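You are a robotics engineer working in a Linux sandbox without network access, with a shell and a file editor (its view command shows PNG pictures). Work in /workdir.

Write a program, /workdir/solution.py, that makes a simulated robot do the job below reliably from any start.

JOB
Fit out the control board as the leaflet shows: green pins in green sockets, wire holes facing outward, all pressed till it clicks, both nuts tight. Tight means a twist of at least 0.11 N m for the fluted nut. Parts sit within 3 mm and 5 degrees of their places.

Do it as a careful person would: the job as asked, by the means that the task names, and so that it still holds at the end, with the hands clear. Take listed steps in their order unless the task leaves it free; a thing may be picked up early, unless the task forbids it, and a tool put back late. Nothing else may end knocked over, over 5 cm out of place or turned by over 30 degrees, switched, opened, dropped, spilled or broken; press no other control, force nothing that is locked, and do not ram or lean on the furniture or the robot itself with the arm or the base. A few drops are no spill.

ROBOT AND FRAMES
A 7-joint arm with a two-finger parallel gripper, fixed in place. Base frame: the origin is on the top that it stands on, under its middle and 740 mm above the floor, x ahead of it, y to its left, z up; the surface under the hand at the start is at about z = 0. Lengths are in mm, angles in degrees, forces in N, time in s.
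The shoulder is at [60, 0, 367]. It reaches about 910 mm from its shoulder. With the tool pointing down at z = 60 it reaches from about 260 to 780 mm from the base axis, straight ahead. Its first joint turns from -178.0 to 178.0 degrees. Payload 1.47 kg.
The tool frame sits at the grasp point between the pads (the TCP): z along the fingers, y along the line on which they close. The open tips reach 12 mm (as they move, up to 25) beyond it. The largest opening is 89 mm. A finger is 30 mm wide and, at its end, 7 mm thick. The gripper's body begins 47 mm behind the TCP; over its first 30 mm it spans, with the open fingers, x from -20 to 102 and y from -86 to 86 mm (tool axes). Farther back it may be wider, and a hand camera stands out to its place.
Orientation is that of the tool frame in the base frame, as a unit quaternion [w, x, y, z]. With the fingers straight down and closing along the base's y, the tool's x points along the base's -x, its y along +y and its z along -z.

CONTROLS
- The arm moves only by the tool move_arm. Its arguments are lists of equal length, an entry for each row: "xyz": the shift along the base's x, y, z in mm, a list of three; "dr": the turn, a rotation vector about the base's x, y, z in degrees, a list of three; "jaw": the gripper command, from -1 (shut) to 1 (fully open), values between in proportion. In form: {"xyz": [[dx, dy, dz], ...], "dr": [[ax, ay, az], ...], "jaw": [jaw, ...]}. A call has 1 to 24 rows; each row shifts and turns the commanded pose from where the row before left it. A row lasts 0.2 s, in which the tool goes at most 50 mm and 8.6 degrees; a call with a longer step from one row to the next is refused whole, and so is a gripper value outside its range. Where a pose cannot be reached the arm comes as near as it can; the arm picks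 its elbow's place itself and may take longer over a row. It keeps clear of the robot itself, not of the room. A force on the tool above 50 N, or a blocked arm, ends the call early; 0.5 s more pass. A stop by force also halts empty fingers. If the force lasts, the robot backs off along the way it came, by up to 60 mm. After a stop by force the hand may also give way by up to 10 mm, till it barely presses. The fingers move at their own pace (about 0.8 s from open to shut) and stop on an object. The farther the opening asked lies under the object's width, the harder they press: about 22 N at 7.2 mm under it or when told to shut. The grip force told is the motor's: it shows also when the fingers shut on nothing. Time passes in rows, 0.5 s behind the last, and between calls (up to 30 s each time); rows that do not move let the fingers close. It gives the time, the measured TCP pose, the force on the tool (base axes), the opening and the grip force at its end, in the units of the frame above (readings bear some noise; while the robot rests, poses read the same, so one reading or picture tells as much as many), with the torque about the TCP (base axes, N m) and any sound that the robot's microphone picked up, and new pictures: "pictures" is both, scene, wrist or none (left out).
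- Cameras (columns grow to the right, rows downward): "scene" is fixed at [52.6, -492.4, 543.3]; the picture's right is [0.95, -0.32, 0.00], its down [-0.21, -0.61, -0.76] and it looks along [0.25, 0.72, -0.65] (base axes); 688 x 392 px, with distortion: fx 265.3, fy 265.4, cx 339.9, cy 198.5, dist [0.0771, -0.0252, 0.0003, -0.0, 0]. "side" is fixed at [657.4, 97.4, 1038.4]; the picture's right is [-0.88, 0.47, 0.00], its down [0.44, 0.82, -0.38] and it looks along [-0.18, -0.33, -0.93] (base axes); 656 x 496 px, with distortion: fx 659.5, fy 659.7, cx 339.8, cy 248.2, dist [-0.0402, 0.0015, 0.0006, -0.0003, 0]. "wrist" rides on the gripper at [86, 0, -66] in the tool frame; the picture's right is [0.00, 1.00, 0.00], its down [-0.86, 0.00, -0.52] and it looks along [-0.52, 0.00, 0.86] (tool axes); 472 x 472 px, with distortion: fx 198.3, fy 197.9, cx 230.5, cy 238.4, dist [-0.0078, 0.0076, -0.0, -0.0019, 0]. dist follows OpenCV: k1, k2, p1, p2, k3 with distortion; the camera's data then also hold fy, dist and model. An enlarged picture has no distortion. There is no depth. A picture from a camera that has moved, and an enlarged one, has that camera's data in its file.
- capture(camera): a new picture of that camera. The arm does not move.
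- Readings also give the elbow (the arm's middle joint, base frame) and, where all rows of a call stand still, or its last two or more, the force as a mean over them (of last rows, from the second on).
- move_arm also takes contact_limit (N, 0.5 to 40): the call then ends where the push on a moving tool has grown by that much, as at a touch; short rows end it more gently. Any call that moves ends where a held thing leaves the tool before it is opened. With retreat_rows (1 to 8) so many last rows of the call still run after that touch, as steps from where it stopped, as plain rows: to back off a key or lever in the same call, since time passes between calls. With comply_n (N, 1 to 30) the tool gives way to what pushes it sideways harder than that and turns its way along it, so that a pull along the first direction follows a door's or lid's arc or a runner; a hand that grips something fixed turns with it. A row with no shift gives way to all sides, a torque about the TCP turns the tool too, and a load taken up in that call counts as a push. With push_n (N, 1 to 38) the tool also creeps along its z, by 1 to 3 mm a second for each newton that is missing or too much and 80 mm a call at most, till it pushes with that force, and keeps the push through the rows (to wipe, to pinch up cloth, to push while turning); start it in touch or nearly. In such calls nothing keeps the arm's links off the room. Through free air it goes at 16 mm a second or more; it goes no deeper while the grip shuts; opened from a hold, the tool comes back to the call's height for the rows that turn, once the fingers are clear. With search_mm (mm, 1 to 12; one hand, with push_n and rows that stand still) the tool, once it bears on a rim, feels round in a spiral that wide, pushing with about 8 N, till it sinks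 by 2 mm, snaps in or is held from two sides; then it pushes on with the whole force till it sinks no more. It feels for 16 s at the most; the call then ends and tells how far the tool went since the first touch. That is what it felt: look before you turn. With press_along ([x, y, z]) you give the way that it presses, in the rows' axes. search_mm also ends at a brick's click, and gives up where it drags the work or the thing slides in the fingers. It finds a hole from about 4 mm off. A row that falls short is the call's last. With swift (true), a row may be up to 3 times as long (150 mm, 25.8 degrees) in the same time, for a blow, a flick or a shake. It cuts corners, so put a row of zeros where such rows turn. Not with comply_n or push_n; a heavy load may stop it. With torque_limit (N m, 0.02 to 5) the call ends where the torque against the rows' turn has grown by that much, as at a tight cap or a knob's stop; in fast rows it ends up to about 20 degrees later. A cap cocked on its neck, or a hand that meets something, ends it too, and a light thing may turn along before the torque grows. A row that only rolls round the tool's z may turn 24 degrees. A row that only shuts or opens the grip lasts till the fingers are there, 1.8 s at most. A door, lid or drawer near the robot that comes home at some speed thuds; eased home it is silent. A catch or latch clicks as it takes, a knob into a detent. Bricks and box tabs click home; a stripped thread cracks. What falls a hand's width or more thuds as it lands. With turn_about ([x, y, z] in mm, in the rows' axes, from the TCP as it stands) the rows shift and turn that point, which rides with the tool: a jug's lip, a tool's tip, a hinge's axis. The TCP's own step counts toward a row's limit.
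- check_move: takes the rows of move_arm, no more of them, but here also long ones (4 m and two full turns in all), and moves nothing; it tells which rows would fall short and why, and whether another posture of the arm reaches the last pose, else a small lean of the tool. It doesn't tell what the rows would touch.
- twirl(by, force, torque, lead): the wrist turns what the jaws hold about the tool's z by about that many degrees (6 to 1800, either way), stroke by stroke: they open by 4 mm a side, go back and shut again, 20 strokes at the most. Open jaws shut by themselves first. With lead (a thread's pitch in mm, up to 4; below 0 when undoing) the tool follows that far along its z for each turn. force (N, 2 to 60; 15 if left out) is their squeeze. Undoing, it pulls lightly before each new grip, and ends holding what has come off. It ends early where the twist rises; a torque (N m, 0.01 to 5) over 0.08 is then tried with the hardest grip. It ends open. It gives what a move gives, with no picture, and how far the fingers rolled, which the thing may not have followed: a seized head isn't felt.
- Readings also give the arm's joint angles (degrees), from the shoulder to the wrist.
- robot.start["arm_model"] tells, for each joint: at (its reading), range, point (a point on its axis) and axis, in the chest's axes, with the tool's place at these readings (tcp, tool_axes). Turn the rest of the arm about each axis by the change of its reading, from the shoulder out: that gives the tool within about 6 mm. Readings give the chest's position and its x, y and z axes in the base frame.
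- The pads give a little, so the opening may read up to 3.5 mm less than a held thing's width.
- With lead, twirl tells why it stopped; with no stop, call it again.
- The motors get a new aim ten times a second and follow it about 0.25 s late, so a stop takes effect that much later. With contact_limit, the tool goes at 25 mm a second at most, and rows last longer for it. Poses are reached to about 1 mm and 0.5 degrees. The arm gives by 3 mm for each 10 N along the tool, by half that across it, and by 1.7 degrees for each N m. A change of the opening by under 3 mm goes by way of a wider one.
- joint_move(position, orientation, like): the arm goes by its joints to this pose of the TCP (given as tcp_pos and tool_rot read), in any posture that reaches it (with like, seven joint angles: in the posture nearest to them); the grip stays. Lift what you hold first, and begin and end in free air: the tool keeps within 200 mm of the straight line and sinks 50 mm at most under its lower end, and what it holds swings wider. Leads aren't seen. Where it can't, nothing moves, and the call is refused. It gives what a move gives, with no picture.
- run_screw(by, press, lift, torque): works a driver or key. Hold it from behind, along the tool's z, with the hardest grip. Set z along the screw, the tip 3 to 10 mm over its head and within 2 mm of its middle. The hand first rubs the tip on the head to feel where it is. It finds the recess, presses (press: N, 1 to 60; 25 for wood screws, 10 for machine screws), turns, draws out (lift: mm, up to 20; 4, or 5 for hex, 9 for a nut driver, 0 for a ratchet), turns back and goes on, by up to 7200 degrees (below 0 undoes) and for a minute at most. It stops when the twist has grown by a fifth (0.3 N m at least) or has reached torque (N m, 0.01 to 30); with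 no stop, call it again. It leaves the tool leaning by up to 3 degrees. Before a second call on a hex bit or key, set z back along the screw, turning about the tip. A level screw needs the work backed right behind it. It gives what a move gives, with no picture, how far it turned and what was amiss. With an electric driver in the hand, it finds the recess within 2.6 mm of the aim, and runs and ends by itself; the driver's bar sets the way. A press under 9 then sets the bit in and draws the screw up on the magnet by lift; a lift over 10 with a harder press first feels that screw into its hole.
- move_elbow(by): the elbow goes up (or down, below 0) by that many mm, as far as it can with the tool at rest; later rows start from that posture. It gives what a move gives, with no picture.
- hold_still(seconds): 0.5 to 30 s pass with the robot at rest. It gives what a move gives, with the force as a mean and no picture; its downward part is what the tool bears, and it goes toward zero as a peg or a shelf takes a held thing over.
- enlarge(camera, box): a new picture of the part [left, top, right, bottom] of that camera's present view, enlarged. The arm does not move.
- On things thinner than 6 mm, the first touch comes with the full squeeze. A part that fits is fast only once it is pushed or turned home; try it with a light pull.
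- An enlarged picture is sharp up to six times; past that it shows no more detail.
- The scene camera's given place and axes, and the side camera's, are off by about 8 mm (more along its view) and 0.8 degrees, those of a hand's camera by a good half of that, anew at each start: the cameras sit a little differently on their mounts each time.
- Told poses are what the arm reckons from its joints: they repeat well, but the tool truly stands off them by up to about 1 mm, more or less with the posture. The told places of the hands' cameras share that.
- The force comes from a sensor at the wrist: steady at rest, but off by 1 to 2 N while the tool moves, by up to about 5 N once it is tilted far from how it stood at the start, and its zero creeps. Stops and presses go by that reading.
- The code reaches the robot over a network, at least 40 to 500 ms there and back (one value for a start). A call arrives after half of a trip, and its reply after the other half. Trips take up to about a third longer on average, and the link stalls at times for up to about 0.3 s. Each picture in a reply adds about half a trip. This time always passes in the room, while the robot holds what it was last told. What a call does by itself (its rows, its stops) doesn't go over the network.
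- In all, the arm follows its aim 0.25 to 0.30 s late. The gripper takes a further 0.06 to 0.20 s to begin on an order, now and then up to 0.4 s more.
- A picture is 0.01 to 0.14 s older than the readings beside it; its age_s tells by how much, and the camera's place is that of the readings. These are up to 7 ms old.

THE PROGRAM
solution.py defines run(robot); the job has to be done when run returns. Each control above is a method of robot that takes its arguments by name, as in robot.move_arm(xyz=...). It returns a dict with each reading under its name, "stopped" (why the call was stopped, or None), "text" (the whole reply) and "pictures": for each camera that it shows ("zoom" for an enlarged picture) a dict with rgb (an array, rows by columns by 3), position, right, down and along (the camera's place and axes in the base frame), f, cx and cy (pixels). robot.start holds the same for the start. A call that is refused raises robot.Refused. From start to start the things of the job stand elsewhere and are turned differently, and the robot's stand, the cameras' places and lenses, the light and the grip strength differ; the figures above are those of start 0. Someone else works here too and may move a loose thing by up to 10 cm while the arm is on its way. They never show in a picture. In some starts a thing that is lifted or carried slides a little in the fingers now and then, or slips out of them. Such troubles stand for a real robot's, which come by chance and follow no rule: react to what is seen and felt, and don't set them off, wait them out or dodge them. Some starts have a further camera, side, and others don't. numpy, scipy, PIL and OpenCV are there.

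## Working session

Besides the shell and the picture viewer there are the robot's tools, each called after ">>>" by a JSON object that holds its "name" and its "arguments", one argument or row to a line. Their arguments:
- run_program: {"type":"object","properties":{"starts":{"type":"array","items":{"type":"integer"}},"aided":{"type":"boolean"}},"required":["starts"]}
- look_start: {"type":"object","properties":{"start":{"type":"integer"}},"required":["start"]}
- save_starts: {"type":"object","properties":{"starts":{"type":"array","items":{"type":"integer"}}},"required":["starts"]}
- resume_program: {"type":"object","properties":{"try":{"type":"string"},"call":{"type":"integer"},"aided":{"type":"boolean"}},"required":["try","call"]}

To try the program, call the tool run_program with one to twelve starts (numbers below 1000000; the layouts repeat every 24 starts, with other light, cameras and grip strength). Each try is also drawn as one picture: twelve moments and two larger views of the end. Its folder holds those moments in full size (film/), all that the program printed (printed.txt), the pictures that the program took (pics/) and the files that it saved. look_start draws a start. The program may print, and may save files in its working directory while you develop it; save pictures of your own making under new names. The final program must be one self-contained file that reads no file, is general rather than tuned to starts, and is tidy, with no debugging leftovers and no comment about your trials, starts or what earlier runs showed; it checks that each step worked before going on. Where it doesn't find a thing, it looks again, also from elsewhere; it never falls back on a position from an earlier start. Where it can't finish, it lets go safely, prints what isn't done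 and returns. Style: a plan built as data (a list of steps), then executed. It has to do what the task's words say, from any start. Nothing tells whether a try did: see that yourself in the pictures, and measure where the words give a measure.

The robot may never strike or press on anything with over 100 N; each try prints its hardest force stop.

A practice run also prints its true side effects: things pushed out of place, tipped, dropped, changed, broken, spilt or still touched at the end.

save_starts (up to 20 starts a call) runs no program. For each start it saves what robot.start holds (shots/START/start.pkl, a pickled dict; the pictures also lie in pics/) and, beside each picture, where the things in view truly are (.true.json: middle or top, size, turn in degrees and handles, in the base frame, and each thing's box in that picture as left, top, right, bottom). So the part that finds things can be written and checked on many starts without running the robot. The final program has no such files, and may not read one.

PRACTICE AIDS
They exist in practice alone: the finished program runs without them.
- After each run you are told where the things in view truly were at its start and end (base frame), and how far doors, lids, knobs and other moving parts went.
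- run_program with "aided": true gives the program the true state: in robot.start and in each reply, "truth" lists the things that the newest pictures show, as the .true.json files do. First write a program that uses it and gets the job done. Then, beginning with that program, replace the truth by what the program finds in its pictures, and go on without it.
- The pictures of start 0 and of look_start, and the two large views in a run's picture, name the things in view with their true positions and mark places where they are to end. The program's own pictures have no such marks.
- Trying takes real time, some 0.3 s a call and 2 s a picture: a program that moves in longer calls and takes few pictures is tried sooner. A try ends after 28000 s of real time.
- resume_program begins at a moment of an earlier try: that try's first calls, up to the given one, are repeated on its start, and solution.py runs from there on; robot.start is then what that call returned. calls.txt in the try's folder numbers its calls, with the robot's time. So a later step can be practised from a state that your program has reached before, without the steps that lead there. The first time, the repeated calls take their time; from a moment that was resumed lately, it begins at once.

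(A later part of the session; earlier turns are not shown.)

View /workdir/tmp/a.png

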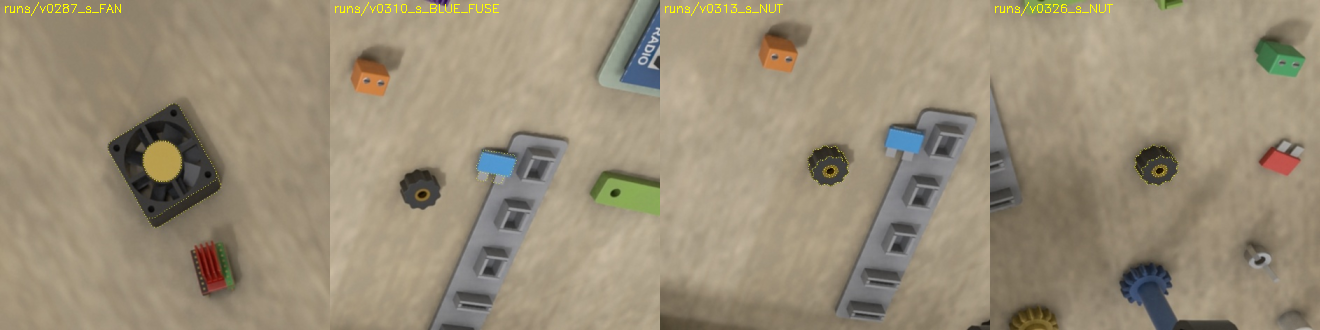

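```bash
cd /workdir; ls -la . src; wc -l src/*; cat build.py shim.py t_survey.py
```

```text
.:
total 192
drwxr-xr-x 10 agent agent  4096 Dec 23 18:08 .
drwxr-xr-x 22 root  root   4096 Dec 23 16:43 ..
drwxr-xr-x  2 agent agent  4096 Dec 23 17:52 __pycache__
-rw-r--r--  1 agent agent  4119 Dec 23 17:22 ba.py
-rw-r--r--  1 agent agent   225 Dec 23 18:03 build.py
-rw-r--r--  1 agent agent  2993 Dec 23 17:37 collect.py
drwxr-xr-x  2 agent agent  4096 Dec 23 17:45 data
-rw-r--r--  1 agent agent  1213 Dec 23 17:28 dev.py
-rw-r--r--  1 agent agent  3307 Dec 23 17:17 lib.py
-rw-r--r--  1 agent agent  4278 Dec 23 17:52 mech.py
-rw-r--r--  1 agent agent   821 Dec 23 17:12 mont.py
-rw-r--r--  1 agent agent  1433 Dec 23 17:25 ortho.py
drwxr-xr-x  2 agent agent  4096 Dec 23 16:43 pics
-rw-r--r--  1 agent agent  8537 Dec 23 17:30 pm.py
drwxr-xr-x 24 agent agent  4096 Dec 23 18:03 runs
-rw-r--r--  1 agent agent  2563 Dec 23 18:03 shim.py
drwxr-xr-x 14 agent agent  4096 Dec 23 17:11 shots
-rw-r--r--  1 agent agent 63295 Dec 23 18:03 solution.py
drwxr-xr-x  2 agent agent  4096 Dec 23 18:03 src
drwxr-xr-x  3 agent agent  4096 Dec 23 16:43 start0
-rw-r--r--  1 agent agent  2389 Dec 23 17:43 t_cal.py
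-rw-r--r--  1 agent agent  2347 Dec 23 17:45 t_col.py
-rw-r--r--  1 agent agent  1872 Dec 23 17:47 t_find.py
-rw-r--r--  1 agent agent   434 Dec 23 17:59 t_k.py
-rw-r--r--  1 agent agent  2283 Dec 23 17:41 t_stereo.py
-rw-r--r--  1 agent agent   720 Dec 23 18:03 t_survey.py
-rw-r--r--  1 agent agent   807 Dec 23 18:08 t_world.py
drwxr-xr-x  2 agent agent  4096 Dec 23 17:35 tmp

src:
total 88
drwxr-xr-x  2 agent agent  4096 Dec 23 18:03 .
drwxr-xr-x 10 agent agent  4096 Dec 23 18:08 ..
-rw-r--r--  1 agent agent  1483 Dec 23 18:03 a_geom.py
-rw-r--r--  1 agent agent  1679 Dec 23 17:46 b_colour.py
-rw-r--r--  1 agent agent  3465 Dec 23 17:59 b_shape.py
-rw-r--r--  1 agent agent  5769 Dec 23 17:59 c_models.py
-rw-r--r--  1 agent agent  3583 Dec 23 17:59 d_find.py
-rw-r--r--  1 agent agent  8765 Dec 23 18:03 d_vision.py
-rw-r--r--  1 agent agent  6096 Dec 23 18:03 e_arm.py
-rw-r--r--  1 agent agent  2814 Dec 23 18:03 f_eye.py
-rw-r--r--  1 agent agent  5710 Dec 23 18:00 g_kinds.py
-rw-r--r--  1 agent agent  8687 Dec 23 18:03 h_room.py
-rw-r--r--  1 agent agent 11959 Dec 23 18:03 i_scout.py
   61 src/a_geom.py
   29 src/b_colour.py
   68 src/b_shape.py
  115 src/c_models.py
   66 src/d_find.py
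  159 src/d_vision.py
  137 src/e_arm.py
   58 src/f_eye.py
   95 src/g_kinds.py
  179 src/h_room.py
  216 src/i_scout.py
 1183 total
import glob,sys
code=''.join(open(f).read() for f in sorted(glob.glob('/workdir/src/*.py'))).rstrip()+'\n'
for extra in sys.argv[1:]: code+='\n\n'+open(f'/workdir/{extra}').read()
open('/workdir/solution.py','w').write(code)
# ---- dev shim
import pickle as _pk, time as _tm, os as _os, traceback as _tb
np.set_printoptions(suppress=True,linewidth=200,precision=2)
_log=open('log.txt','w'); _n=[0]; _S={'calls':0}
def log(*a): print(f"[{_S['calls']}]",*a,file=_log,flush=True)
def _overlay(view,scene,name):
    rgb=np.clip((view.image-0.05)*view.bench,0,255); im=(255*(rgb[:,:,::-1]/255.)**0.75).astype(np.uint8).copy()
    b,p=scene[0]; e=visible_edges(b,p,list(scene[1:]),view,step=4)
    for u in e.pixels: cv2.circle(im,tuple(np.round(u).astype(int).tolist()),0,(0,255,255),-1)
    cv2.imwrite(f'v{_S["calls"]:04d}_{name}.jpg',im)
def _name(body):
    for k,v in globals().items():
        if isinstance(v,Kind) and v.body is body: return k
    return 'BOARD' if body is BOARD else 'FINGERS'
_sight=sight; _search=search
def sight(body,pose,view,leeway,others=(),*a,**k):
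    s=_sight(body,pose,view,leeway,others,*a,**k)
    if not _S.get('in'):
        log('  sight',_name(body),'d',apply(s.pose,body.middle)-apply(pose,body.middle),six_of(s.pose@inv(pose))[3:],'q %.2f a %.2f'%s[1:3]); _overlay(view,[(body,s.pose)]+list(others),_name(body))
    return s
def search(body,rests,view,near,within,others=(),*a,**k):
    _S['in']=1; t=_tm.time(); s=_search(body,rests,view,near,within,others,*a,**k); _S['in']=0
    log('  search',_name(body),len(rests),'at',apply(s.pose,body.middle),'yaw %.0f tilt %.0f'%(heading(s.pose[:,0]),angle_between(s.pose[:3,2],UP)),'q %.2f a %.2f'%s[1:3],'%.1fs'%(_tm.time()-t)); _overlay(view,[(body,s.pose)]+list(others),'s_'+_name(body))
    return s
class _Robot:
    def __init__(s,r): s.r=r; s.start=r.start; s.Refused=r.Refused
    def __getattr__(s,n):
        def f(**k):
            _S['calls']+=1
            try: r=getattr(s.r,n)(**k)
            except s.Refused as e: log(n,'REFUSED',str(e)[:200]); raise
            if n!='enlarge':
                o={a:b for a,b in k.items() if a not in('xyz','dr','jaw','position','orientation','like')}
                extra={a:b for a,b in r.items() if a not in s.start and a not in('truth','mean force') and not a.startswith('joints allow')}
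                log(n,len(k.get('xyz',[])) or '',o or '','t',r['time'],r['tcp_pos'],'F',r['contact_force'],'w',r['gripper_width'],r['gripper_force'],'j',np.round(r['joint angles']).astype(int) if n=='joint_move' else '',(r['stopped'] or '')[:60],extra or '')
            return r
        return f
if 'run' in globals():
    _run=run
    def run(robot):
        t=_tm.time()
        try: _run(_Robot(robot))
        finally: print('real %.0f s'%(_tm.time()-t))
def run(robot):
    robot=_Robot(robot); t=_tm.time()
    arm=Arm(robot); eye=Eye(robot,arm); room=Room(arm.kinematics); scout=Scout(arm,eye,room)
    kinds=[AXIS_DRIVER]*3+[EXTRUDER_DRIVER]*2+[GREEN_TERMINAL]*2+[ORANGE_TERMINAL,BLUE_FUSE,RED_FUSE,RADIO,SPACER,SPACER,BRACKET,NUT,NUT,FAN]
    missing=scout.survey(kinds)
    print('missing',[k.name for k in missing],'err',six_of(eye.error),'board',six_of(room.board),'real',_tm.time()-t)
    _pk.dump(dict(error=eye.error,bench=eye.bench,board=room.board,loose=[(_name(t.kind.body),t.pose) for t in room.loose],tall=room.tall,clutter=room.clutter,bare=room.bare,bearing=scout.bearing,start={k:v for k,v in robot.start.items() if k!='pictures'}),open('world.pkl','wb'))
```

```bash
cd /workdir; cat src/a_geom.py src/b_colour.py src/b_shape.py src/c_models.py
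```

```text
"""Fits out the control board as its leaflet shows, guided by the hand camera.

Lengths are in mm, angles in degrees. A pose is a 4 x 4 matrix in the base frame.
"""
from collections import namedtuple
from copy import copy
from itertools import product

import cv2
import numpy as np
from numpy.linalg import inv, norm
from scipy import ndimage
from scipy.optimize import least_squares
from scipy.spatial import ConvexHull, KDTree
from scipy.spatial.transform import Rotation

# ---------------------------------------------------------------- poses

UP = np.array([0.0, 0.0, 1.0])


def shift(x=0.0, y=0.0, z=0.0):
    pose = np.eye(4)
    pose[:3, 3] = x, y, z
    return pose


def turn(x=0.0, y=0.0, z=0.0):
    pose = np.eye(4)
    pose[:3, :3] = Rotation.from_rotvec([x, y, z], degrees=True).as_matrix()
    return pose


def motion(six):
    return shift(*six[:3]) @ turn(*six[3:])


def six_of(pose):
    return np.r_[pose[:3, 3], Rotation.from_matrix(pose[:3, :3]).as_rotvec(degrees=True)]


def apply(pose, points):
    return np.asarray(points, float) @ pose[:3, :3].T + pose[:3, 3]


def turned_about(point, x=0.0, y=0.0, z=0.0):
    return shift(*point) @ turn(x, y, z) @ shift(*-np.asarray(point))


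def heading(vector):
    return np.degrees(np.arctan2(vector[1], vector[0]))


def angle_between(a, b):
    return np.degrees(np.arccos(np.clip(a @ b / norm(a) / norm(b), -1, 1)))


def wrap(angle, period=360.0):
    return (angle + period / 2) % period - period / 2


# ---------------------------------------------------------------- colours
# Each colour as it shows beside a bench top of BENCH, and how far its lightness, depth and hue vary.

BENCH = np.array([150.0, 131.0, 104.0])
COLOURS = {
    "bench": ((138, 119, 91), 0.30, 0.07, 0.03), "black": ((42, 39, 37), 0.50, 0.12, 0.06),
    "green": ((58, 112, 60), 0.42, 0.12, 0.13), "red": ((140, 36, 28), 0.55, 0.35, 0.13),
    "purple": ((52, 30, 72), 0.45, 0.30, 0.09), "orange": ((170, 92, 50), 0.38, 0.15, 0.06),
    "blue": ((55, 115, 175), 0.30, 0.12, 0.05), "pcb": ((41, 60, 95), 0.40, 0.22, 0.06),
    "white": ((170, 162, 156), 0.22, 0.05, 0.025), "metal": ((140, 135, 134), 0.45, 0.06, 0.025),
    "yellow": ((150, 116, 54), 0.42, 0.13, 0.04), "lime": ((105, 132, 62), 0.30, 0.10, 0.06),
    "mint": ((105, 110, 96), 0.45, 0.06, 0.04),
}
COLOUR_NAMES = list(COLOURS)
COLOUR_MEANS = np.log([rgb / BENCH + 0.05 for rgb, *_ in COLOURS.values()])


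def colour_evidence(image):
    """For each pixel and colour: from -1 (surely not that colour) to 1 (that, and not the bench)."""
    grey, logs, odds = np.ones(3) / np.sqrt(3), np.log(image), []
    for mean, (_, lightness, depth, hue) in zip(COLOUR_MEANS, COLOURS.values()):
        tint = (mean - mean.mean()) / norm(mean - mean.mean())
        scaled = (logs - mean) @ np.array([grey / np.sqrt(3) / lightness, tint / depth, np.cross(grey, tint) / hue]).T
        odds.append((1 + (scaled ** 2).sum(-1) / 6) ** -4.5 / (lightness * depth * hue))
    odds = np.stack(odds, -1)
    otherwise = 0.7 * odds[..., :1] + 0.3 * odds.mean(-1, keepdims=True) + 0.1
    return np.clip(np.log(odds / otherwise) / 3.5, -1, 1).astype(np.float32)


# ---------------------------------------------------------------- shapes

def thinned(points, spacing):
    return points[np.unique(np.rint(points / spacing), axis=0, return_index=True)[1]]


class Solid:
    """A convex piece of one colour, less an optional convex bore."""

    def __init__(self, colour, points, bore=None):
        self.colour, self.points, self.bore = COLOUR_NAMES.index(colour), np.array(points, float), bore
        hull = ConvexHull(self.points)
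        self.planes, self.volume = np.unique(hull.equations.round(5) + 0.0, axis=0), hull.volume
        on = (np.abs(self.points @ self.planes[:, :3].T + self.planes[:, 3]) < 2e-3).astype(int)
        self.edges = np.argwhere(np.triu(on @ on.T >= 2, 1))

    def span(self, origin, rays):
        """Depths at which the rays enter and leave, and the faces' normals there."""
        slope = rays @ self.planes[:, :3].T + 1e-12
        depth = -(self.planes[:, :3] @ origin + self.planes[:, 3]) / slope
        enter, leave = np.where(slope < 0, depth, -np.inf), np.where(slope > 0, depth, np.inf)
        return enter.max(1), leave.min(1), self.planes[enter.argmax(1), :3], self.planes[leave.argmin(1), :3]

    def hit(self, origin, rays):
        near, far, normal, _ = self.span(origin, rays)
        if self.bore:
            start, end, _, wall = self.bore.span(origin, rays)
            hollow = (start <= near + 0.05) & (near < end) & (start < end)
            near, normal = np.where(hollow, end + 0.02, near), np.where(hollow[:, None], -wall, normal)
        return np.where((near < far) & (near > 0), near, np.inf), normal


class Body:
    """A rigid thing made of solids."""

    def __init__(self, solids):
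        self.solids = solids
        pieces = solids + [s.bore for s in solids if s.bore]
        self.ends = np.concatenate([s.points[s.edges] for s in pieces])
        self.points = np.concatenate([s.points for s in solids])
        self.low, self.high = self.points.min(0), self.points.max(0)
        self.middle = (self.low + self.high) / 2
        self.radius = norm(self.points - self.middle, axis=1).max()
        self.centres = np.array([s.points.mean(0) for s in solids])
        self.radii = np.array([norm(s.points - c, axis=1).max() for s, c in zip(solids, self.centres)])
        self.outline = thinned(np.concatenate([np.linspace(a, b, int(norm(b - a) / 2) + 2) for a, b in self.ends]), 1.5)


def box(colour, x, y, width, length, bottom, top, bevel=0.0, bore=None):
    half = np.array([width, length, top - bottom]) / 2
    insets = bevel * (1 - np.eye(3)) if bevel else np.zeros((1, 3))
    corners = [sign * (half - inset) for sign in product((-1, 1), repeat=3) for inset in insets]
    return Solid(colour, np.array(corners) + [x, y, (bottom + top) / 2], bore)


def disc(colour, x, y, diameter, bottom, top, sides=20, bore=None):
    around = (np.arange(sides) + 0.5) * 2 * np.pi / sides
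    radius = diameter / (1 + np.cos(np.pi / sides))
    return Solid(colour, [(x + radius * np.cos(a), y + radius * np.sin(a), z) for z in (bottom, top) for a in around], bore)


def slab(colour, width, length, corner, bottom, top, bore=None):
    """A centred plate with rounded corners."""
    arc = np.radians([0, 30, 60, 90])
    outline = np.c_[width / 2 - corner * (1 - np.cos(arc)), length / 2 - corner * (1 - np.sin(arc))]
    return Solid(colour, [(sx * x, sy * y, z) for sx, sy, z in product((-1, 1), (-1, 1), (bottom, top)) for x, y in outline], bore)


# ---------------------------------------------------------------- the kit
# Each part has its origin in the middle of its underside and the board's axes when fitted:
# x from the IN socket toward the radio, y toward the power supply.

PCB_TOP, SOCKET_TOP, POCKET_TOP, STUD_TOP = 15.6, 24.1, 24.6, 61.0
DRIVER_SOCKETS = [(x, -9) for x in (-54, -27, 0, 27, 54)]
TERMINAL_SOCKETS = [(x, -60) for x in (-74, -44, -14)]
FUSE_SOCKETS = [(x, -60) for x in (14, 38)]
RADIO_SOCKET = (70, -60)
STUDS = [(-80, -9), (80, -9)]
PIN_ROWS = (("green", -6.35), ("black", 6.35))


def board_body():
    solids = [slab("mint", 200, 180, 5, 0, 5.8), box("pcb", 0, -33, 183.6, 99.8, PCB_TOP - 1.6, PCB_TOP),
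              box("mint", 0, 58.8, 169.2, 51.3, 5.8, 35.2), box("white", 0, 58.8, 169.2, 51.3, 35.2, 35.7)]
    for x, y in DRIVER_SOCKETS + [RADIO_SOCKET]:
        solids.append(box("white", x, y, 22.6, 26.6, PCB_TOP, PCB_TOP + 0.02))
        solids += [box(colour, x + row, y, 4.95, 22.5, PCB_TOP, SOCKET_TOP) for colour, row in PIN_ROWS]
    for colour, (x, y) in zip(("green", "green", "orange"), TERMINAL_SOCKETS):
        solids.append(box(colour, x, y, 15.6, 11.6, PCB_TOP, POCKET_TOP, bore=box(colour, x, y, 11.3, 7.3, PCB_TOP, POCKET_TOP)))
    solids += [box("black", x, y, 6.6, 20.5, PCB_TOP, POCKET_TOP) for x, y in FUSE_SOCKETS]
    solids += [box("black", x, -39, width, 8, PCB_TOP, 16.9) for x, width in ((-60, 12), (-30, 8), (2, 14), (55, 10))]
    solids += [disc("white", x, 11, 5.9, 20.9, 21.4, 12) for x in (-40.5, -13.5, 13.5, 40.5)]
    solids += [disc("metal", x, y, 5, PCB_TOP, STUD_TOP, 8) for x, y in STUDS]
    solids += [disc("black", -23.05 + 6.63 * i, 45 + 10.4 * j, 4.7, 35.7, 35.72, 8) for i in range(16) for j in range(4)]
    return Body(solids)


def pin_headers():
    solids = []
    for colour, row in PIN_ROWS:
        solids += [box(colour, row, 0, 3.9, 20.2, 6.1, 8.6), box(colour, row, 0, 3.2, 20.4, 10.2, 10.26)]
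        solids += [box("yellow", row, 2.54 * (k - 3.5), 0.8, 0.8, 0, 6.1) for k in range(8)]
    return solids


def driver_body(colour):
    fins = [box(colour, 2.65 * k, 0, 0.95, 13.9, 12.3, 22) for k in (-1.5, -0.5, 0.5, 1.5)]
    return Body([box(colour, 0, 0, 16.7, 20.4, 8.6, 10.2), box(colour, 0, 0, 8.9, 13.9, 10.2, 12.3)] + fins + pin_headers())


def radio_body():
    aerial = [box("yellow", 0, y, 8, 0.75, 10.2, 10.25) for y in (6.3, 8.3, 10.3)]
    return Body([box("white", 0, 0, 16.6, 24.9, 8.6, 10.2), box("metal", 0, -3.3, 9, 15.1, 10.2, 13.4)] + aerial + pin_headers())


def terminal_body(colour):
    screws = [disc("metal", x, 1.5, 3.65, 23, 23.2, 12) for x in (-3.8, 3.8)]
    holes = [box("black", x, -5.95, 4.5, 0.2, 12, 18) for x in (-3.8, 3.8)]
    return Body([box(colour, 0, 0, 15.4, 11.9, 8, 23, bevel=0.6), box(colour, 0, 0, 10.4, 6.4, 0, 8)] + screws + holes)


def fuse_body(colour):
    return Body([box(colour, 0, 0, 5, 18.8, 6.7, 19, bevel=0.45)] + [box("metal", 0, y, 0.7, 5.3, 0, 6.7) for y in (-4.7, 4.7)])


def spacer_body():
    return Body([disc("yellow", 0, 0, 14, 0, 31.6, 24, bore=disc("yellow", 0, 0, 5.5, 0, 31.6, 16))])


def nut_body():
    flutes = [disc("black", 8.76 * np.cos(a), 8.76 * np.sin(a), 4, 0, 11, 10) for a in np.radians(np.arange(0, 360, 36))]
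    ring = disc("yellow", 0, 0, 8.5, 11, 11.05, 16, bore=disc("yellow", 0, 0, 5.1, 11, 11.05, 16))
    return Body([disc("black", 0, 0, 19, 0, 11), ring] + flutes)


def fan_body():
    return Body([slab("black", 40, 40, 3, 0, 10), disc("yellow", 0, 0, 18.5, 10, 10.1, 24)])


def bracket_body():
    solids = [slab("lime", 45.8, 45.8, 1, 0, 8, bore=disc("lime", 0, 0, 31.9, 0, 8, 24))]
    for side in (-1, 1):
        solids.append(box("lime", side * 54.5, 0, 69, 17.9, 0, 8, bore=disc("lime", side * 80, 0, 5.7, 0, 8, 12)))
        for other in (-1, 1):
            solids += [box("lime", side * 17.55, other * 21.55, 10.7, 2.7, 8, 13), box("lime", side * 21.55, other * 17.55, 2.7, 10.7, 8, 13)]
    return Body(solids)


# ---------------------------------------------------------------- the hand

FULL_OPENING = 89.0
TOOL_DOWN = turn(y=180)


def tip_reach(opening):
    """How far the fingertips stand out beyond the TCP."""
    return np.sqrt(55.0 ** 2 - (opening / 2 - 9.4) ** 2) - 30.0


def fingers_body(opening):
    def plate(width, corner, inner, outer, short):
        arc = np.radians(np.linspace(0, 90, 5))
        end = tip_reach(opening) - short
        outline = [(width / 2 - corner * (1 - np.cos(a)), end - corner * (1 - np.sin(a))) for a in arc] + [(width / 2, end - 38)]
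        return [Solid("black", [(sx * x, side * (opening / 2 + y), z) for sx in (-1, 1) for y in (inner, outer) for x, z in outline])
                for side in (-1, 1)]

    return Body(plate(30, 3, 0, 2, 1.4) + plate(32, 4, 2, 6.95, 0) + plate(16.3, 7, 6.95, 13.7, 7.8))


def hand_boxes(width, opening):
    """Boxes (low and high corner, tool frame) round the hand while its fingers go from an opening to a width."""
    tip, inner, outer = tip_reach(width), width / 2 + 1.2, opening / 2
    halves = [(13.2, inner, outer + 7, -14, tip), (14.8, inner, outer + 7, -14, tip - 1.2), (16, inner, outer + 7, -26, tip - 2.8),
              (8.2, inner, outer + 13.7, -26, tip - 7.8), (12, inner, outer + 20, -45, -10), (12, 0, outer + 36, -50, -24)]
    boxes = [[(-x, min(side * a, side * b), back), (x, max(side * a, side * b), front)]
             for x, a, b, back, front in halves for side in (-1, 1)]
    knuckle = 62 + 0.3 * opening
    boxes += [[(-12, -knuckle, -82), (12, knuckle, -38)], [(-29, -55, -85), (29, 55, -44)], [(-41, -56, -250), (41, 56, -80)],
              [(72, -17, -104), (113, 17, -60)], [(30, -13, -132), (100, 13, -82)], [(-60, -28, -126), (-30, 28, -79)]]
    return np.array(boxes, float)
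```

```bash
cd /workdir; cat src/d_find.py src/d_vision.py src/e_arm.py src/f_eye.py
```

```text
def agreement(body, pose, view, others=()):
    """How well the picture's colours bear out the body at this pose, and over what area in mm²."""
    corners = view.project(apply(pose, body.points))
    low, high = np.maximum(corners.min(0), 0), np.minimum(corners.max(0), view.size - 1)
    if (high - low < 4).any():
        return -1.0, 0.0
    step = (high - low).max() / 64
    pixels = np.mgrid[low[0]:high[0]:step, low[1]:high[1]:step].reshape(2, -1).T
    depth, colour, _, index = cast([(body, pose)] + list(others), view, pixels)
    own = index == 0
    if own.sum() < 20:
        return -1.0, 0.0
    evidence = colour_evidence(view.sample(pixels[None, own])[0])
    return evidence[np.arange(own.sum()), colour[own]].mean(), ((step * depth[own] / view.f) ** 2).sum()


def slide_by_colour(body, poses, view, within):
    """Slides each pose over the bench to where the colours suit it best; the best come first."""
    middle = apply(poses[0], body.middle)
    scale = view.f / view.depth(middle)
    cells, spare = 20, int(np.ceil(within / body.radius * 18))
    step, centre = body.radius * scale / 18, view.project(middle)
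    wide = centre + step * np.mgrid[-cells - spare:cells + spare + 1, -cells - spare:cells + spare + 1].T
    evidence = colour_evidence(view.sample(wide, step / 2)) * view.shows(wide, 0)[..., None]
    window = wide[spare:-spare, spare:-spare].reshape(-1, 2)
    ranked = []
    for pose in poses:
        _, colour, _, index = cast([(body, pose)], view, window)
        score = np.zeros((2 * spare + 1,) * 2, np.float32)
        for k in np.unique(colour[index == 0]):
            stencil = (colour == k).astype(np.float32).reshape(2 * cells + 1, -1)
            score += cv2.matchTemplate(np.ascontiguousarray(evidence[..., k]), stencil, cv2.TM_CCORR)
        _, best, _, place = cv2.minMaxLoc(score)
        ends = view.on_level(centre + step * np.array([[spare, spare], place]) - step * spare, middle[2])
        ranked.append((best, shift(*(ends[1] - ends[0])) @ pose))
    return [pose for _, pose in sorted(ranked, key=lambda entry: -entry[0])]


Sighting = namedtuple("Sighting", "pose quality agreement score")


def sight(body, pose, view, leeway, others=(), slack=2.5):
    """Fits a body whose edges are expected within so many mm, and rates the result."""
    reach = int(np.clip(slack * view.f / view.depth(apply(pose, body.middle)), 5, 60))
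    reaches = [r for r in (reach, reach // 2, reach // 4) if r > 4] + [4]
    fit = fit_pose(body, pose, view, leeway, others, reaches)
    colours, area = agreement(body, fit.pose, view, others)
    return Sighting(fit.pose, fit.quality, colours, max(colours, 0) * area * (0.3 + fit.quality))


def search(body, rests, view, near, within, others=(), sag=0.5):
    """Finds a body that lies in one of its resting poses, turned any way, near a place on the bench."""
    spot = np.r_[near[:2], 0]
    trials = [shift(*spot) @ turn(z=yaw) @ rest for rest in rests for yaw in range(0, 360, 15)]
    leads = []
    for pose in slide_by_colour(body, trials, view, within):
        if len(leads) < 2 + len(rests) and all(norm(six_of(inv(lead) @ pose)[3:]) > 25 for lead in leads):
            leads.append(pose)
    sightings = []
    for lead in leads:
        finer = [turned_about(apply(lead, body.middle), z=angle) @ lead for angle in (-9, -6, -3, 0, 3, 6, 9)]
        pose = slide_by_colour(body, finer, view, body.radius / 6)[0]
        sightings.append(sight(body, pose, view, [5, 5, sag, 0.5, 0.5, 8], others, body.radius / 25 + 1.5))
    return max(sightings, key=lambda s: s.score)


# ---------------------------------------------------------------- pictures

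class View:
    """A picture with its pinhole camera; colours are relative to the bench top."""

    def __init__(self, picture, camera, bench):
        self.camera, self.f, self.centre = camera, picture["f"], np.array([picture["cx"], picture["cy"]])
        self.image = cv2.GaussianBlur(picture["rgb"].astype(np.float32), (0, 0), 0.7) / bench.astype(np.float32) + 0.05
        self.size, self.bench = np.array(self.image.shape[1::-1]), bench

    def moved(self, change):
        view = copy(self)
        view.camera = self.camera @ change
        return view

    def project(self, points):
        local = apply(inv(self.camera), points)
        return self.f * local[..., :2] / np.maximum(local[..., 2:], 1.0) + self.centre

    def rays(self, pixels):
        return np.c_[(pixels - self.centre) / self.f, np.ones(len(pixels))] @ self.camera[:3, :3].T

    def on_level(self, pixels, height):
        rays = self.rays(pixels)
        return self.camera[:3, 3] + rays * (height - self.camera[2, 3]) / np.minimum(rays[:, 2:], -1e-3)

    def depth(self, points):
        return apply(inv(self.camera), points)[..., 2]

    def shows(self, pixels, margin=2):
        return ((pixels >= margin) & (pixels <= self.size - 1 - margin)).all(-1)

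    def lookup(self, mask, pixels):
        columns, rows = np.moveaxis(np.clip(np.rint(pixels), 0, self.size - 1).astype(int), -1, 0)
        return mask[rows, columns]

    def sample(self, pixels, blur=0.0):
        pixels = pixels.astype(np.float32)
        image = cv2.GaussianBlur(self.image, (0, 0), blur) if blur > 0.6 else self.image
        return cv2.remap(image, pixels[..., 0], pixels[..., 1], cv2.INTER_LINEAR, borderMode=cv2.BORDER_REPLICATE)


def cast(scene, view, pixels):
    """Depth, colour, normal and index of what a scene of (body, pose) shows at the pixels."""
    count = len(pixels)
    depth, colour, normal, index = np.full(count, np.inf), np.zeros(count, int), np.tile(UP, (count, 1)), np.full(count, -1)
    world = view.rays(pixels)
    for k, (body, pose) in enumerate(scene):
        origin, rays = apply(inv(pose), view.camera[:3, 3]), world @ pose[:3, :3]
        offsets = body.centres - origin
        near = (offsets @ rays.T / norm(rays, axis=1)) ** 2 > ((offsets ** 2).sum(1) - body.radii ** 2)[:, None]
        for solid, mask in zip(body.solids, near):
            which = np.flatnonzero(mask)
            if len(which):
                reach, facing = solid.hit(origin, rays[which])
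                front = reach < depth[which]
                which = which[front]
                depth[which], colour[which], index[which] = reach[front], solid.colour, k
                normal[which] = facing[front] @ pose[:3, :3].T
    return depth, colour, normal, index


Edges = namedtuple("Edges", "segment part points pixels normals contrast")
SHADE_BLIND = np.eye(3) - 0.6 / 3


def visible_edges(body, pose, others, view, step=4.0):
    """Points along the body's visible edges, and the change of colour expected across each."""
    ends = view.project(apply(pose, body.ends))
    along = ends[:, 1] - ends[:, 0]
    length = norm(along, axis=1)
    counts = np.where(length > 1.5, np.clip(np.round(length / step), 1, 200), 0).astype(int)
    segment = np.repeat(np.arange(len(counts)), counts)
    part = (np.arange(len(segment)) - (np.cumsum(counts) - counts)[segment] + 0.5) / counts[segment]
    points = body.ends[segment, 0] + part[:, None] * (body.ends[segment, 1] - body.ends[segment, 0])
    pixels = view.project(apply(pose, points))
    normals = along[segment] @ [[0, 1], [-1, 0]] / length[segment, None]
    edges = [a[view.shows(pixels, 4)] for a in (segment, part, points, pixels, normals)]
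    points, pixels, normals = edges[2:]
    probes = np.concatenate([pixels + k * normals for k in (0, -0.4, 0.4, -2.0, 2.0)])
    depth, colour, facing, _ = [a.reshape(5, len(pixels), *a.shape[1:]) for a in cast([(body, pose)] + others, view, probes)]
    bent = (facing[1] * facing[2]).sum(1) < 0.5
    keep = (depth[0] > view.depth(apply(pose, points)) - 0.3) & ((colour[1] != colour[2]) | bent)
    keep &= (colour[3] == colour[1]) & (colour[4] == colour[2])
    keep &= ((facing[3] * facing[1]).sum(1) > 0.5) & ((facing[4] * facing[2]).sum(1) > 0.5) | (colour[1] != colour[2])
    contrast = (COLOUR_MEANS[colour[2]] - COLOUR_MEANS[colour[1]]) @ SHADE_BLIND
    return Edges(*[a[keep] for a in edges], contrast[keep])


def edge_response(view, edges, reach):
    """How much each place on the edges' normals looks like the expected edge."""
    offsets = np.arange(-reach - 3, reach + 4)
    line = edges.pixels[:, None] + offsets[:, None] * edges.normals[:, None]
    tangent = (edges.normals @ [[0, 1], [-1, 0]])[:, None]
    profile = sum(view.sample(line + k * tangent) for k in (-1.2, 0, 1.2)) / 3
    change = (profile[:, 4:-2] - profile[:, 2:-4]) / ((profile[:, 6:] + profile[:, :-6] + profile[:, 3:-3]) / 3) @ SHADE_BLIND
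    size = norm(edges.contrast, axis=1)
    aligned = (change * edges.contrast[:, None]).sum(2) / np.maximum(size, 1e-6)[:, None]
    return np.maximum(np.where(size[:, None] > 0.25, aligned, 0.7 * norm(change, axis=2)), 0)


def edge_peaks(response, expected, spread):
    """The offset and the weight of the best peak near the expected offset on each line."""
    reach = response.shape[1] // 2
    left, mid, right = response[:, :-2], response[:, 1:-1], response[:, 2:]
    place = np.arange(1 - reach, reach) + 0.5 * (left - right) / np.minimum(left - 2 * mid + right, -1e-6)
    strength = np.where((mid >= left) & (mid > right), mid ** 2 / (mid ** 2 + 0.07 ** 2), 0)
    best = (strength * np.sqrt(mid) * np.exp(-0.5 * ((place - expected[:, None]) / spread) ** 2)).argmax(1)
    rows = np.arange(len(best))
    return np.clip(place[rows, best], -reach, reach), strength[rows, best]


def coarse_change(response, slope, leeway):
    """The motion that lays most edges on peaks, tried out along the ways that show most in the picture."""
    reach, rows = response.shape[1] // 2, np.arange(len(response))[:, None]
    strength = cv2.GaussianBlur((response / (response + 0.15)).astype(np.float32), (2 * reach + 1, 1), reach / 12)
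    strength = np.pad(strength - strength.mean(1, keepdims=True), ((0, 0), (1, 1)))
    _, sizes, ways = np.linalg.svd(slope * leeway, full_matrices=False)
    spans = np.minimum(2.0, 0.6 * reach * np.sqrt(len(slope)) / np.maximum(sizes, 1e-9))
    change, grid = np.zeros(6), np.linspace(-1, 1, 21)
    for pair, part in (([0, 1], 1.0), ([2, 3], 0.6), ([0, 1], 0.5), ([2, 3], 0.3)):
        trials = change + np.array(list(product(grid, grid))) @ (part * spans[pair, None] * ways[pair] * leeway)
        offsets = np.clip(np.rint(slope @ trials.T).astype(int) + reach + 1, 0, 2 * reach + 2)
        change = trials[(strength[rows, offsets].mean(0) - 0.005 * ((trials / leeway) ** 2).sum(1)).argmax()]
    return change


Fit = namedtuple("Fit", "pose quality information")


def fit_pose(body, pose, view, leeway, others=(), reaches=(12, 6, 4), axes=None, step=4.0):
    """Moves a body till its edges lie on the picture's.

    leeway: how far it may shift along and turn about the given axes (the base's if left out).
    """
    frame = np.eye(4)
    frame[:3, :3] = np.eye(3) if axes is None else axes[:3, :3]
    frame[:3, 3] = apply(pose, body.middle)
    local, moved, prior = inv(frame) @ pose, np.zeros(6), np.diag(np.array(leeway, float) ** -2)
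    for reach in reaches:
        pose = frame @ motion(moved) @ local
        edges = visible_edges(body, pose, list(others), view, step)
        if len(edges.points) < 12:
            return Fit(pose, 0.0, np.zeros((6, 6)))
        response = edge_response(view, edges, reach)
        nudged = [view.project(apply(frame @ motion(moved + 0.01 * unit) @ local, edges.points)) for unit in np.eye(6)]
        slope = np.stack([((p - edges.pixels) * edges.normals).sum(1) / 0.01 for p in nudged], 1)
        change = coarse_change(response, slope, np.array(leeway, float)) if reach > 5 else np.zeros(6)
        for spread in np.geomspace(max(3.0, reach / 3), max(1.5, reach / 6), 6):
            found, strength = edge_peaks(response, slope @ change, spread)
            weight = strength / (1 + (2.5 * (found - slope @ change) / spread) ** 2) ** 2
            information = 0.15 * (slope.T * weight) @ slope
            change = np.linalg.solve(information + prior, 0.15 * (slope.T * weight) @ found - prior @ moved)
        moved = moved + change
    tolerance = max(1.0, 0.22 * view.f / view.depth(frame[:3, 3]))
    quality = np.mean(strength * np.exp(-0.5 * ((found - slope @ change) / tolerance) ** 2))
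    return Fit(frame @ motion(moved) @ local, quality, information)


# ---------------------------------------------------------------- the arm

def pose_of_reading(reading):
    w, x, y, z = reading["tool_rot"]
    pose = shift(*reading["tcp_pos"])
    pose[:3, :3] = Rotation.from_quat([x, y, z, w]).as_matrix()
    return pose


def pose_of_camera(picture):
    pose = shift(*picture["position"])
    pose[:3, :3] = Rotation.from_matrix(np.c_[picture["right"], picture["down"], picture["along"]]).as_matrix()
    return pose


def jaw_for(opening):
    return float(np.clip(2 * opening / FULL_OPENING - 1, -1, 1))


class Kinematics:
    """The arm's joints, after the model that the robot gives of itself."""

    def __init__(self, start):
        model, chest = start["arm_model"], np.array(start["chest position"])
        self.at, self.range = np.array(model["at"]), np.array(model["range"])
        self.points, self.axes = np.array(model["point"]) + chest, np.array(model["axis"])
        self.tool = shift(*(model["tcp"] + chest))
        self.tool[:3, :3] = Rotation.from_matrix(np.transpose(model["tool_axes"])).as_matrix()
        self.foot = self.points[0] * [1, 1, 0]

    def forward(self, joints):
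        """The tool's pose, and a point on each joint's axis and its direction."""
        turns = Rotation.from_rotvec(self.axes * (joints - self.at)[:, None], degrees=True).as_matrix()
        pose, points, axes = np.eye(4), [], []
        for rotation, point, axis in zip(turns, self.points, self.axes):
            points.append(apply(pose, point))
            axes.append(pose[:3, :3] @ axis)
            pose[:3, 3] += pose[:3, :3] @ (point - rotation @ point)
            pose[:3, :3] = pose[:3, :3] @ rotation
        return pose @ self.tool, np.array(points), np.array(axes)

    def refine(self, goal, joints, margin=6.0):
        """Joint angles near the given ones that put the tool at the goal, or None."""
        low, high = self.range[:, 0] + margin, self.range[:, 1] - margin
        low[3] = 14.0
        for _ in range(40):
            pose, points, axes = self.forward(joints)
            error = np.r_[goal[:3, 3] - pose[:3, 3], 4 * six_of(goal @ inv(pose))[3:]]
            if norm(error) < 0.3:
                return joints
            slope = np.r_[np.radians(np.cross(axes, pose[:3, 3] - points)).T, 4 * axes.T]
            for _ in range(2):
                change = slope.T @ np.linalg.solve(slope @ slope.T + 0.02 * np.eye(6), error)
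                slope = slope * ~((joints <= low) & (change < 0) | (joints >= high) & (change > 0))
            joints = np.clip(joints + change * min(1, 25 / max(np.abs(change).max(), 1e-9)), low, high)
        return None

    def solve(self, goal):
        """An elbow-up posture for the goal, or None."""
        wrist = apply(goal, [0, 0, -247]) - self.foot
        if norm(wrist - self.points[0] * UP) > 730:
            return None
        swing = heading(wrist)
        bend = np.interp(norm(wrist[:2]), [200, 500, 720], [160, 120, 50])
        for roll, pitch in ((0, 45), (0, -45), (80, 45), (-80, 45)):
            joints = np.array([swing, (150 - bend) * 0.6 + 10, 0, bend, roll, pitch, 0.0])
            local = inv(self.forward(joints)[0]) @ goal
            joints[6] = np.clip(heading(local[:2, 0] + [local[1, 1], -local[0, 1]]), -165, 165)
            joints = self.refine(goal, joints)
            if joints is not None and abs(joints[2]) < 70:
                return joints
        return None


class Trouble(Exception):
    """Something went wrong in a step; it may be tried again."""


class Arm:
    """The arm and its gripper, with their latest readings."""

    def __init__(self, robot):
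        self.robot, self.kinematics = robot, Kinematics(robot.start)
        self.jaw, self.sounds = jaw_for(robot.start["gripper_width"]), []
        self.note(robot.start)

    def note(self, reading):
        self.reading, self.pose, self.opening = reading, pose_of_reading(reading), reading["gripper_width"]
        self.joints, self.force = np.array(reading["joint angles"]), np.array(reading["contact_force"])
        if "heard" in reading:
            self.sounds.append(reading["heard"])
        return reading

    def rows(self, shifts, turns, **options):
        return self.note(self.robot.move_arm(xyz=np.array(shifts, float).tolist(), dr=np.array(turns, float).tolist(),
                                             jaw=[self.jaw] * len(shifts), **options))

    def wait(self, count=1, **options):
        return self.rows(np.zeros((count, 3)), np.zeros((count, 3)), **options)

    def grip(self, opening):
        self.jaw = jaw_for(opening)
        self.wait()

    def move(self, goal, pace=30.0, **options):
        """Goes straight to the goal at so many mm a row; tells why it was stopped, if it was."""
        way, spin = goal[:3, 3] - self.pose[:3, 3], six_of(goal @ inv(self.pose))[3:]
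        total = int(max(norm(way) / pace, norm(spin) / 6) + 1)
        for done in range(0, total, 23):
            parts = np.r_[np.ones(min(23, total - done)), 0][:, None] / total
            if self.rows(parts * way, parts * spin, **options)["stopped"]:
                return self.reading["stopped"]
        return None

    def settle(self, goal, within=0.2):
        """Creeps to a goal close by, against the play of the joints."""
        for _ in range(5):
            if self.move(goal, pace=8, contact_limit=4):
                return self.reading["stopped"]
            error = six_of(inv(goal) @ self.pose)
            if norm(error[:3]) < within and norm(error[3:]) < 0.4:
                break
        return None

    def swing(self, goal, joints):
        """Goes by the joints; False if the robot finds no way."""
        x, y, z, w = Rotation.from_matrix(goal[:3, :3]).as_quat()
        try:
            self.note(self.robot.joint_move(position=goal[:3, 3].tolist(), orientation=[w, x, y, z], like=joints.tolist()))
        except self.robot.Refused:
            return False
        if self.reading["stopped"]:
            raise Trouble(f"the arm was stopped on its way: {self.reading['stopped']}")
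        self.wait()
        return True


# ---------------------------------------------------------------- the hand camera

BOARD = board_body()


class Eye:
    """The hand camera, with the error of its mount as far as that has been measured."""

    def __init__(self, robot, arm):
        self.robot, self.arm, self.lens = robot, arm, robot.start["pictures"]["wrist"]
        self.mount, self.error, self.bench = inv(arm.pose) @ pose_of_camera(self.lens), np.eye(4), BENCH
        self.width = len(self.lens["rgb"])

    def camera(self, tool):
        return tool @ self.mount @ self.error

    def enlarge(self, centre, half):
        half = np.clip(half, self.width / 12, self.width / 2 - 1)
        centre = np.clip(centre, half, self.width - half)
        picture = self.robot.enlarge(camera="wrist", box=np.r_[centre - half, centre + half].tolist())["pictures"]["zoom"]
        return View(picture, pose_of_camera(picture) @ self.error, self.bench)

    def whole_view(self):
        return self.enlarge(np.full(2, self.width / 2), self.width)

    def hand_mask(self, view):
        mask = np.zeros(view.size[::-1], np.uint8)
        for low, high in hand_boxes(self.arm.opening - 4, self.arm.opening + 4)[:-4]:
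            corners = view.project(apply(self.arm.pose, list(product(*zip(low, high)))))
            cv2.fillConvexPoly(mask, cv2.convexHull(corners.astype(np.int32)), 1)
        return cv2.dilate(mask, np.ones((15, 15))) > 0

    def look(self, point, radius):
        """An enlarged picture of what lies within a radius of a point."""
        x, y, depth = apply(inv(self.camera(self.arm.pose)), point)
        scale = self.lens["f"] / max(depth, 20.0)
        return self.enlarge(np.array([self.lens["cx"] + scale * x, self.lens["cy"] + scale * y]), scale * radius)


def solve_mount(sightings, board):
    """The camera's error and the board's pose that best explain sightings of the board and of the fingers.

    A sighting holds the camera as told, the camera as used, the body, its fit, and its pose if that is known.
    """
    def misfits(unknowns):
        terms = [unknowns / [6, 6, 8, 0.6, 0.6, 0.6, 30, 30, 0.7, 0.1, 0.1, 10]]
        for told, used, body, fit, known in sightings:
            due = used @ inv(told @ motion(unknowns[:6])) @ (board @ motion(unknowns[6:]) if known is None else known)
            misfit = np.r_[apply(due, body.middle) - apply(fit.pose, body.middle), six_of(due @ inv(fit.pose))[3:]]
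            play = np.repeat([0.35, 0.08] if known is None else [0.15, 0.2], 3)
            spread = inv(fit.information + 1e-6 * np.eye(6)) + np.diag(play ** 2)
            terms.append(np.linalg.solve(np.linalg.cholesky(spread), misfit))
        return np.concatenate(terms)

    best = least_squares(misfits, np.zeros(12), loss="soft_l1").x
    return motion(best[:6]), board @ motion(best[6:])
```

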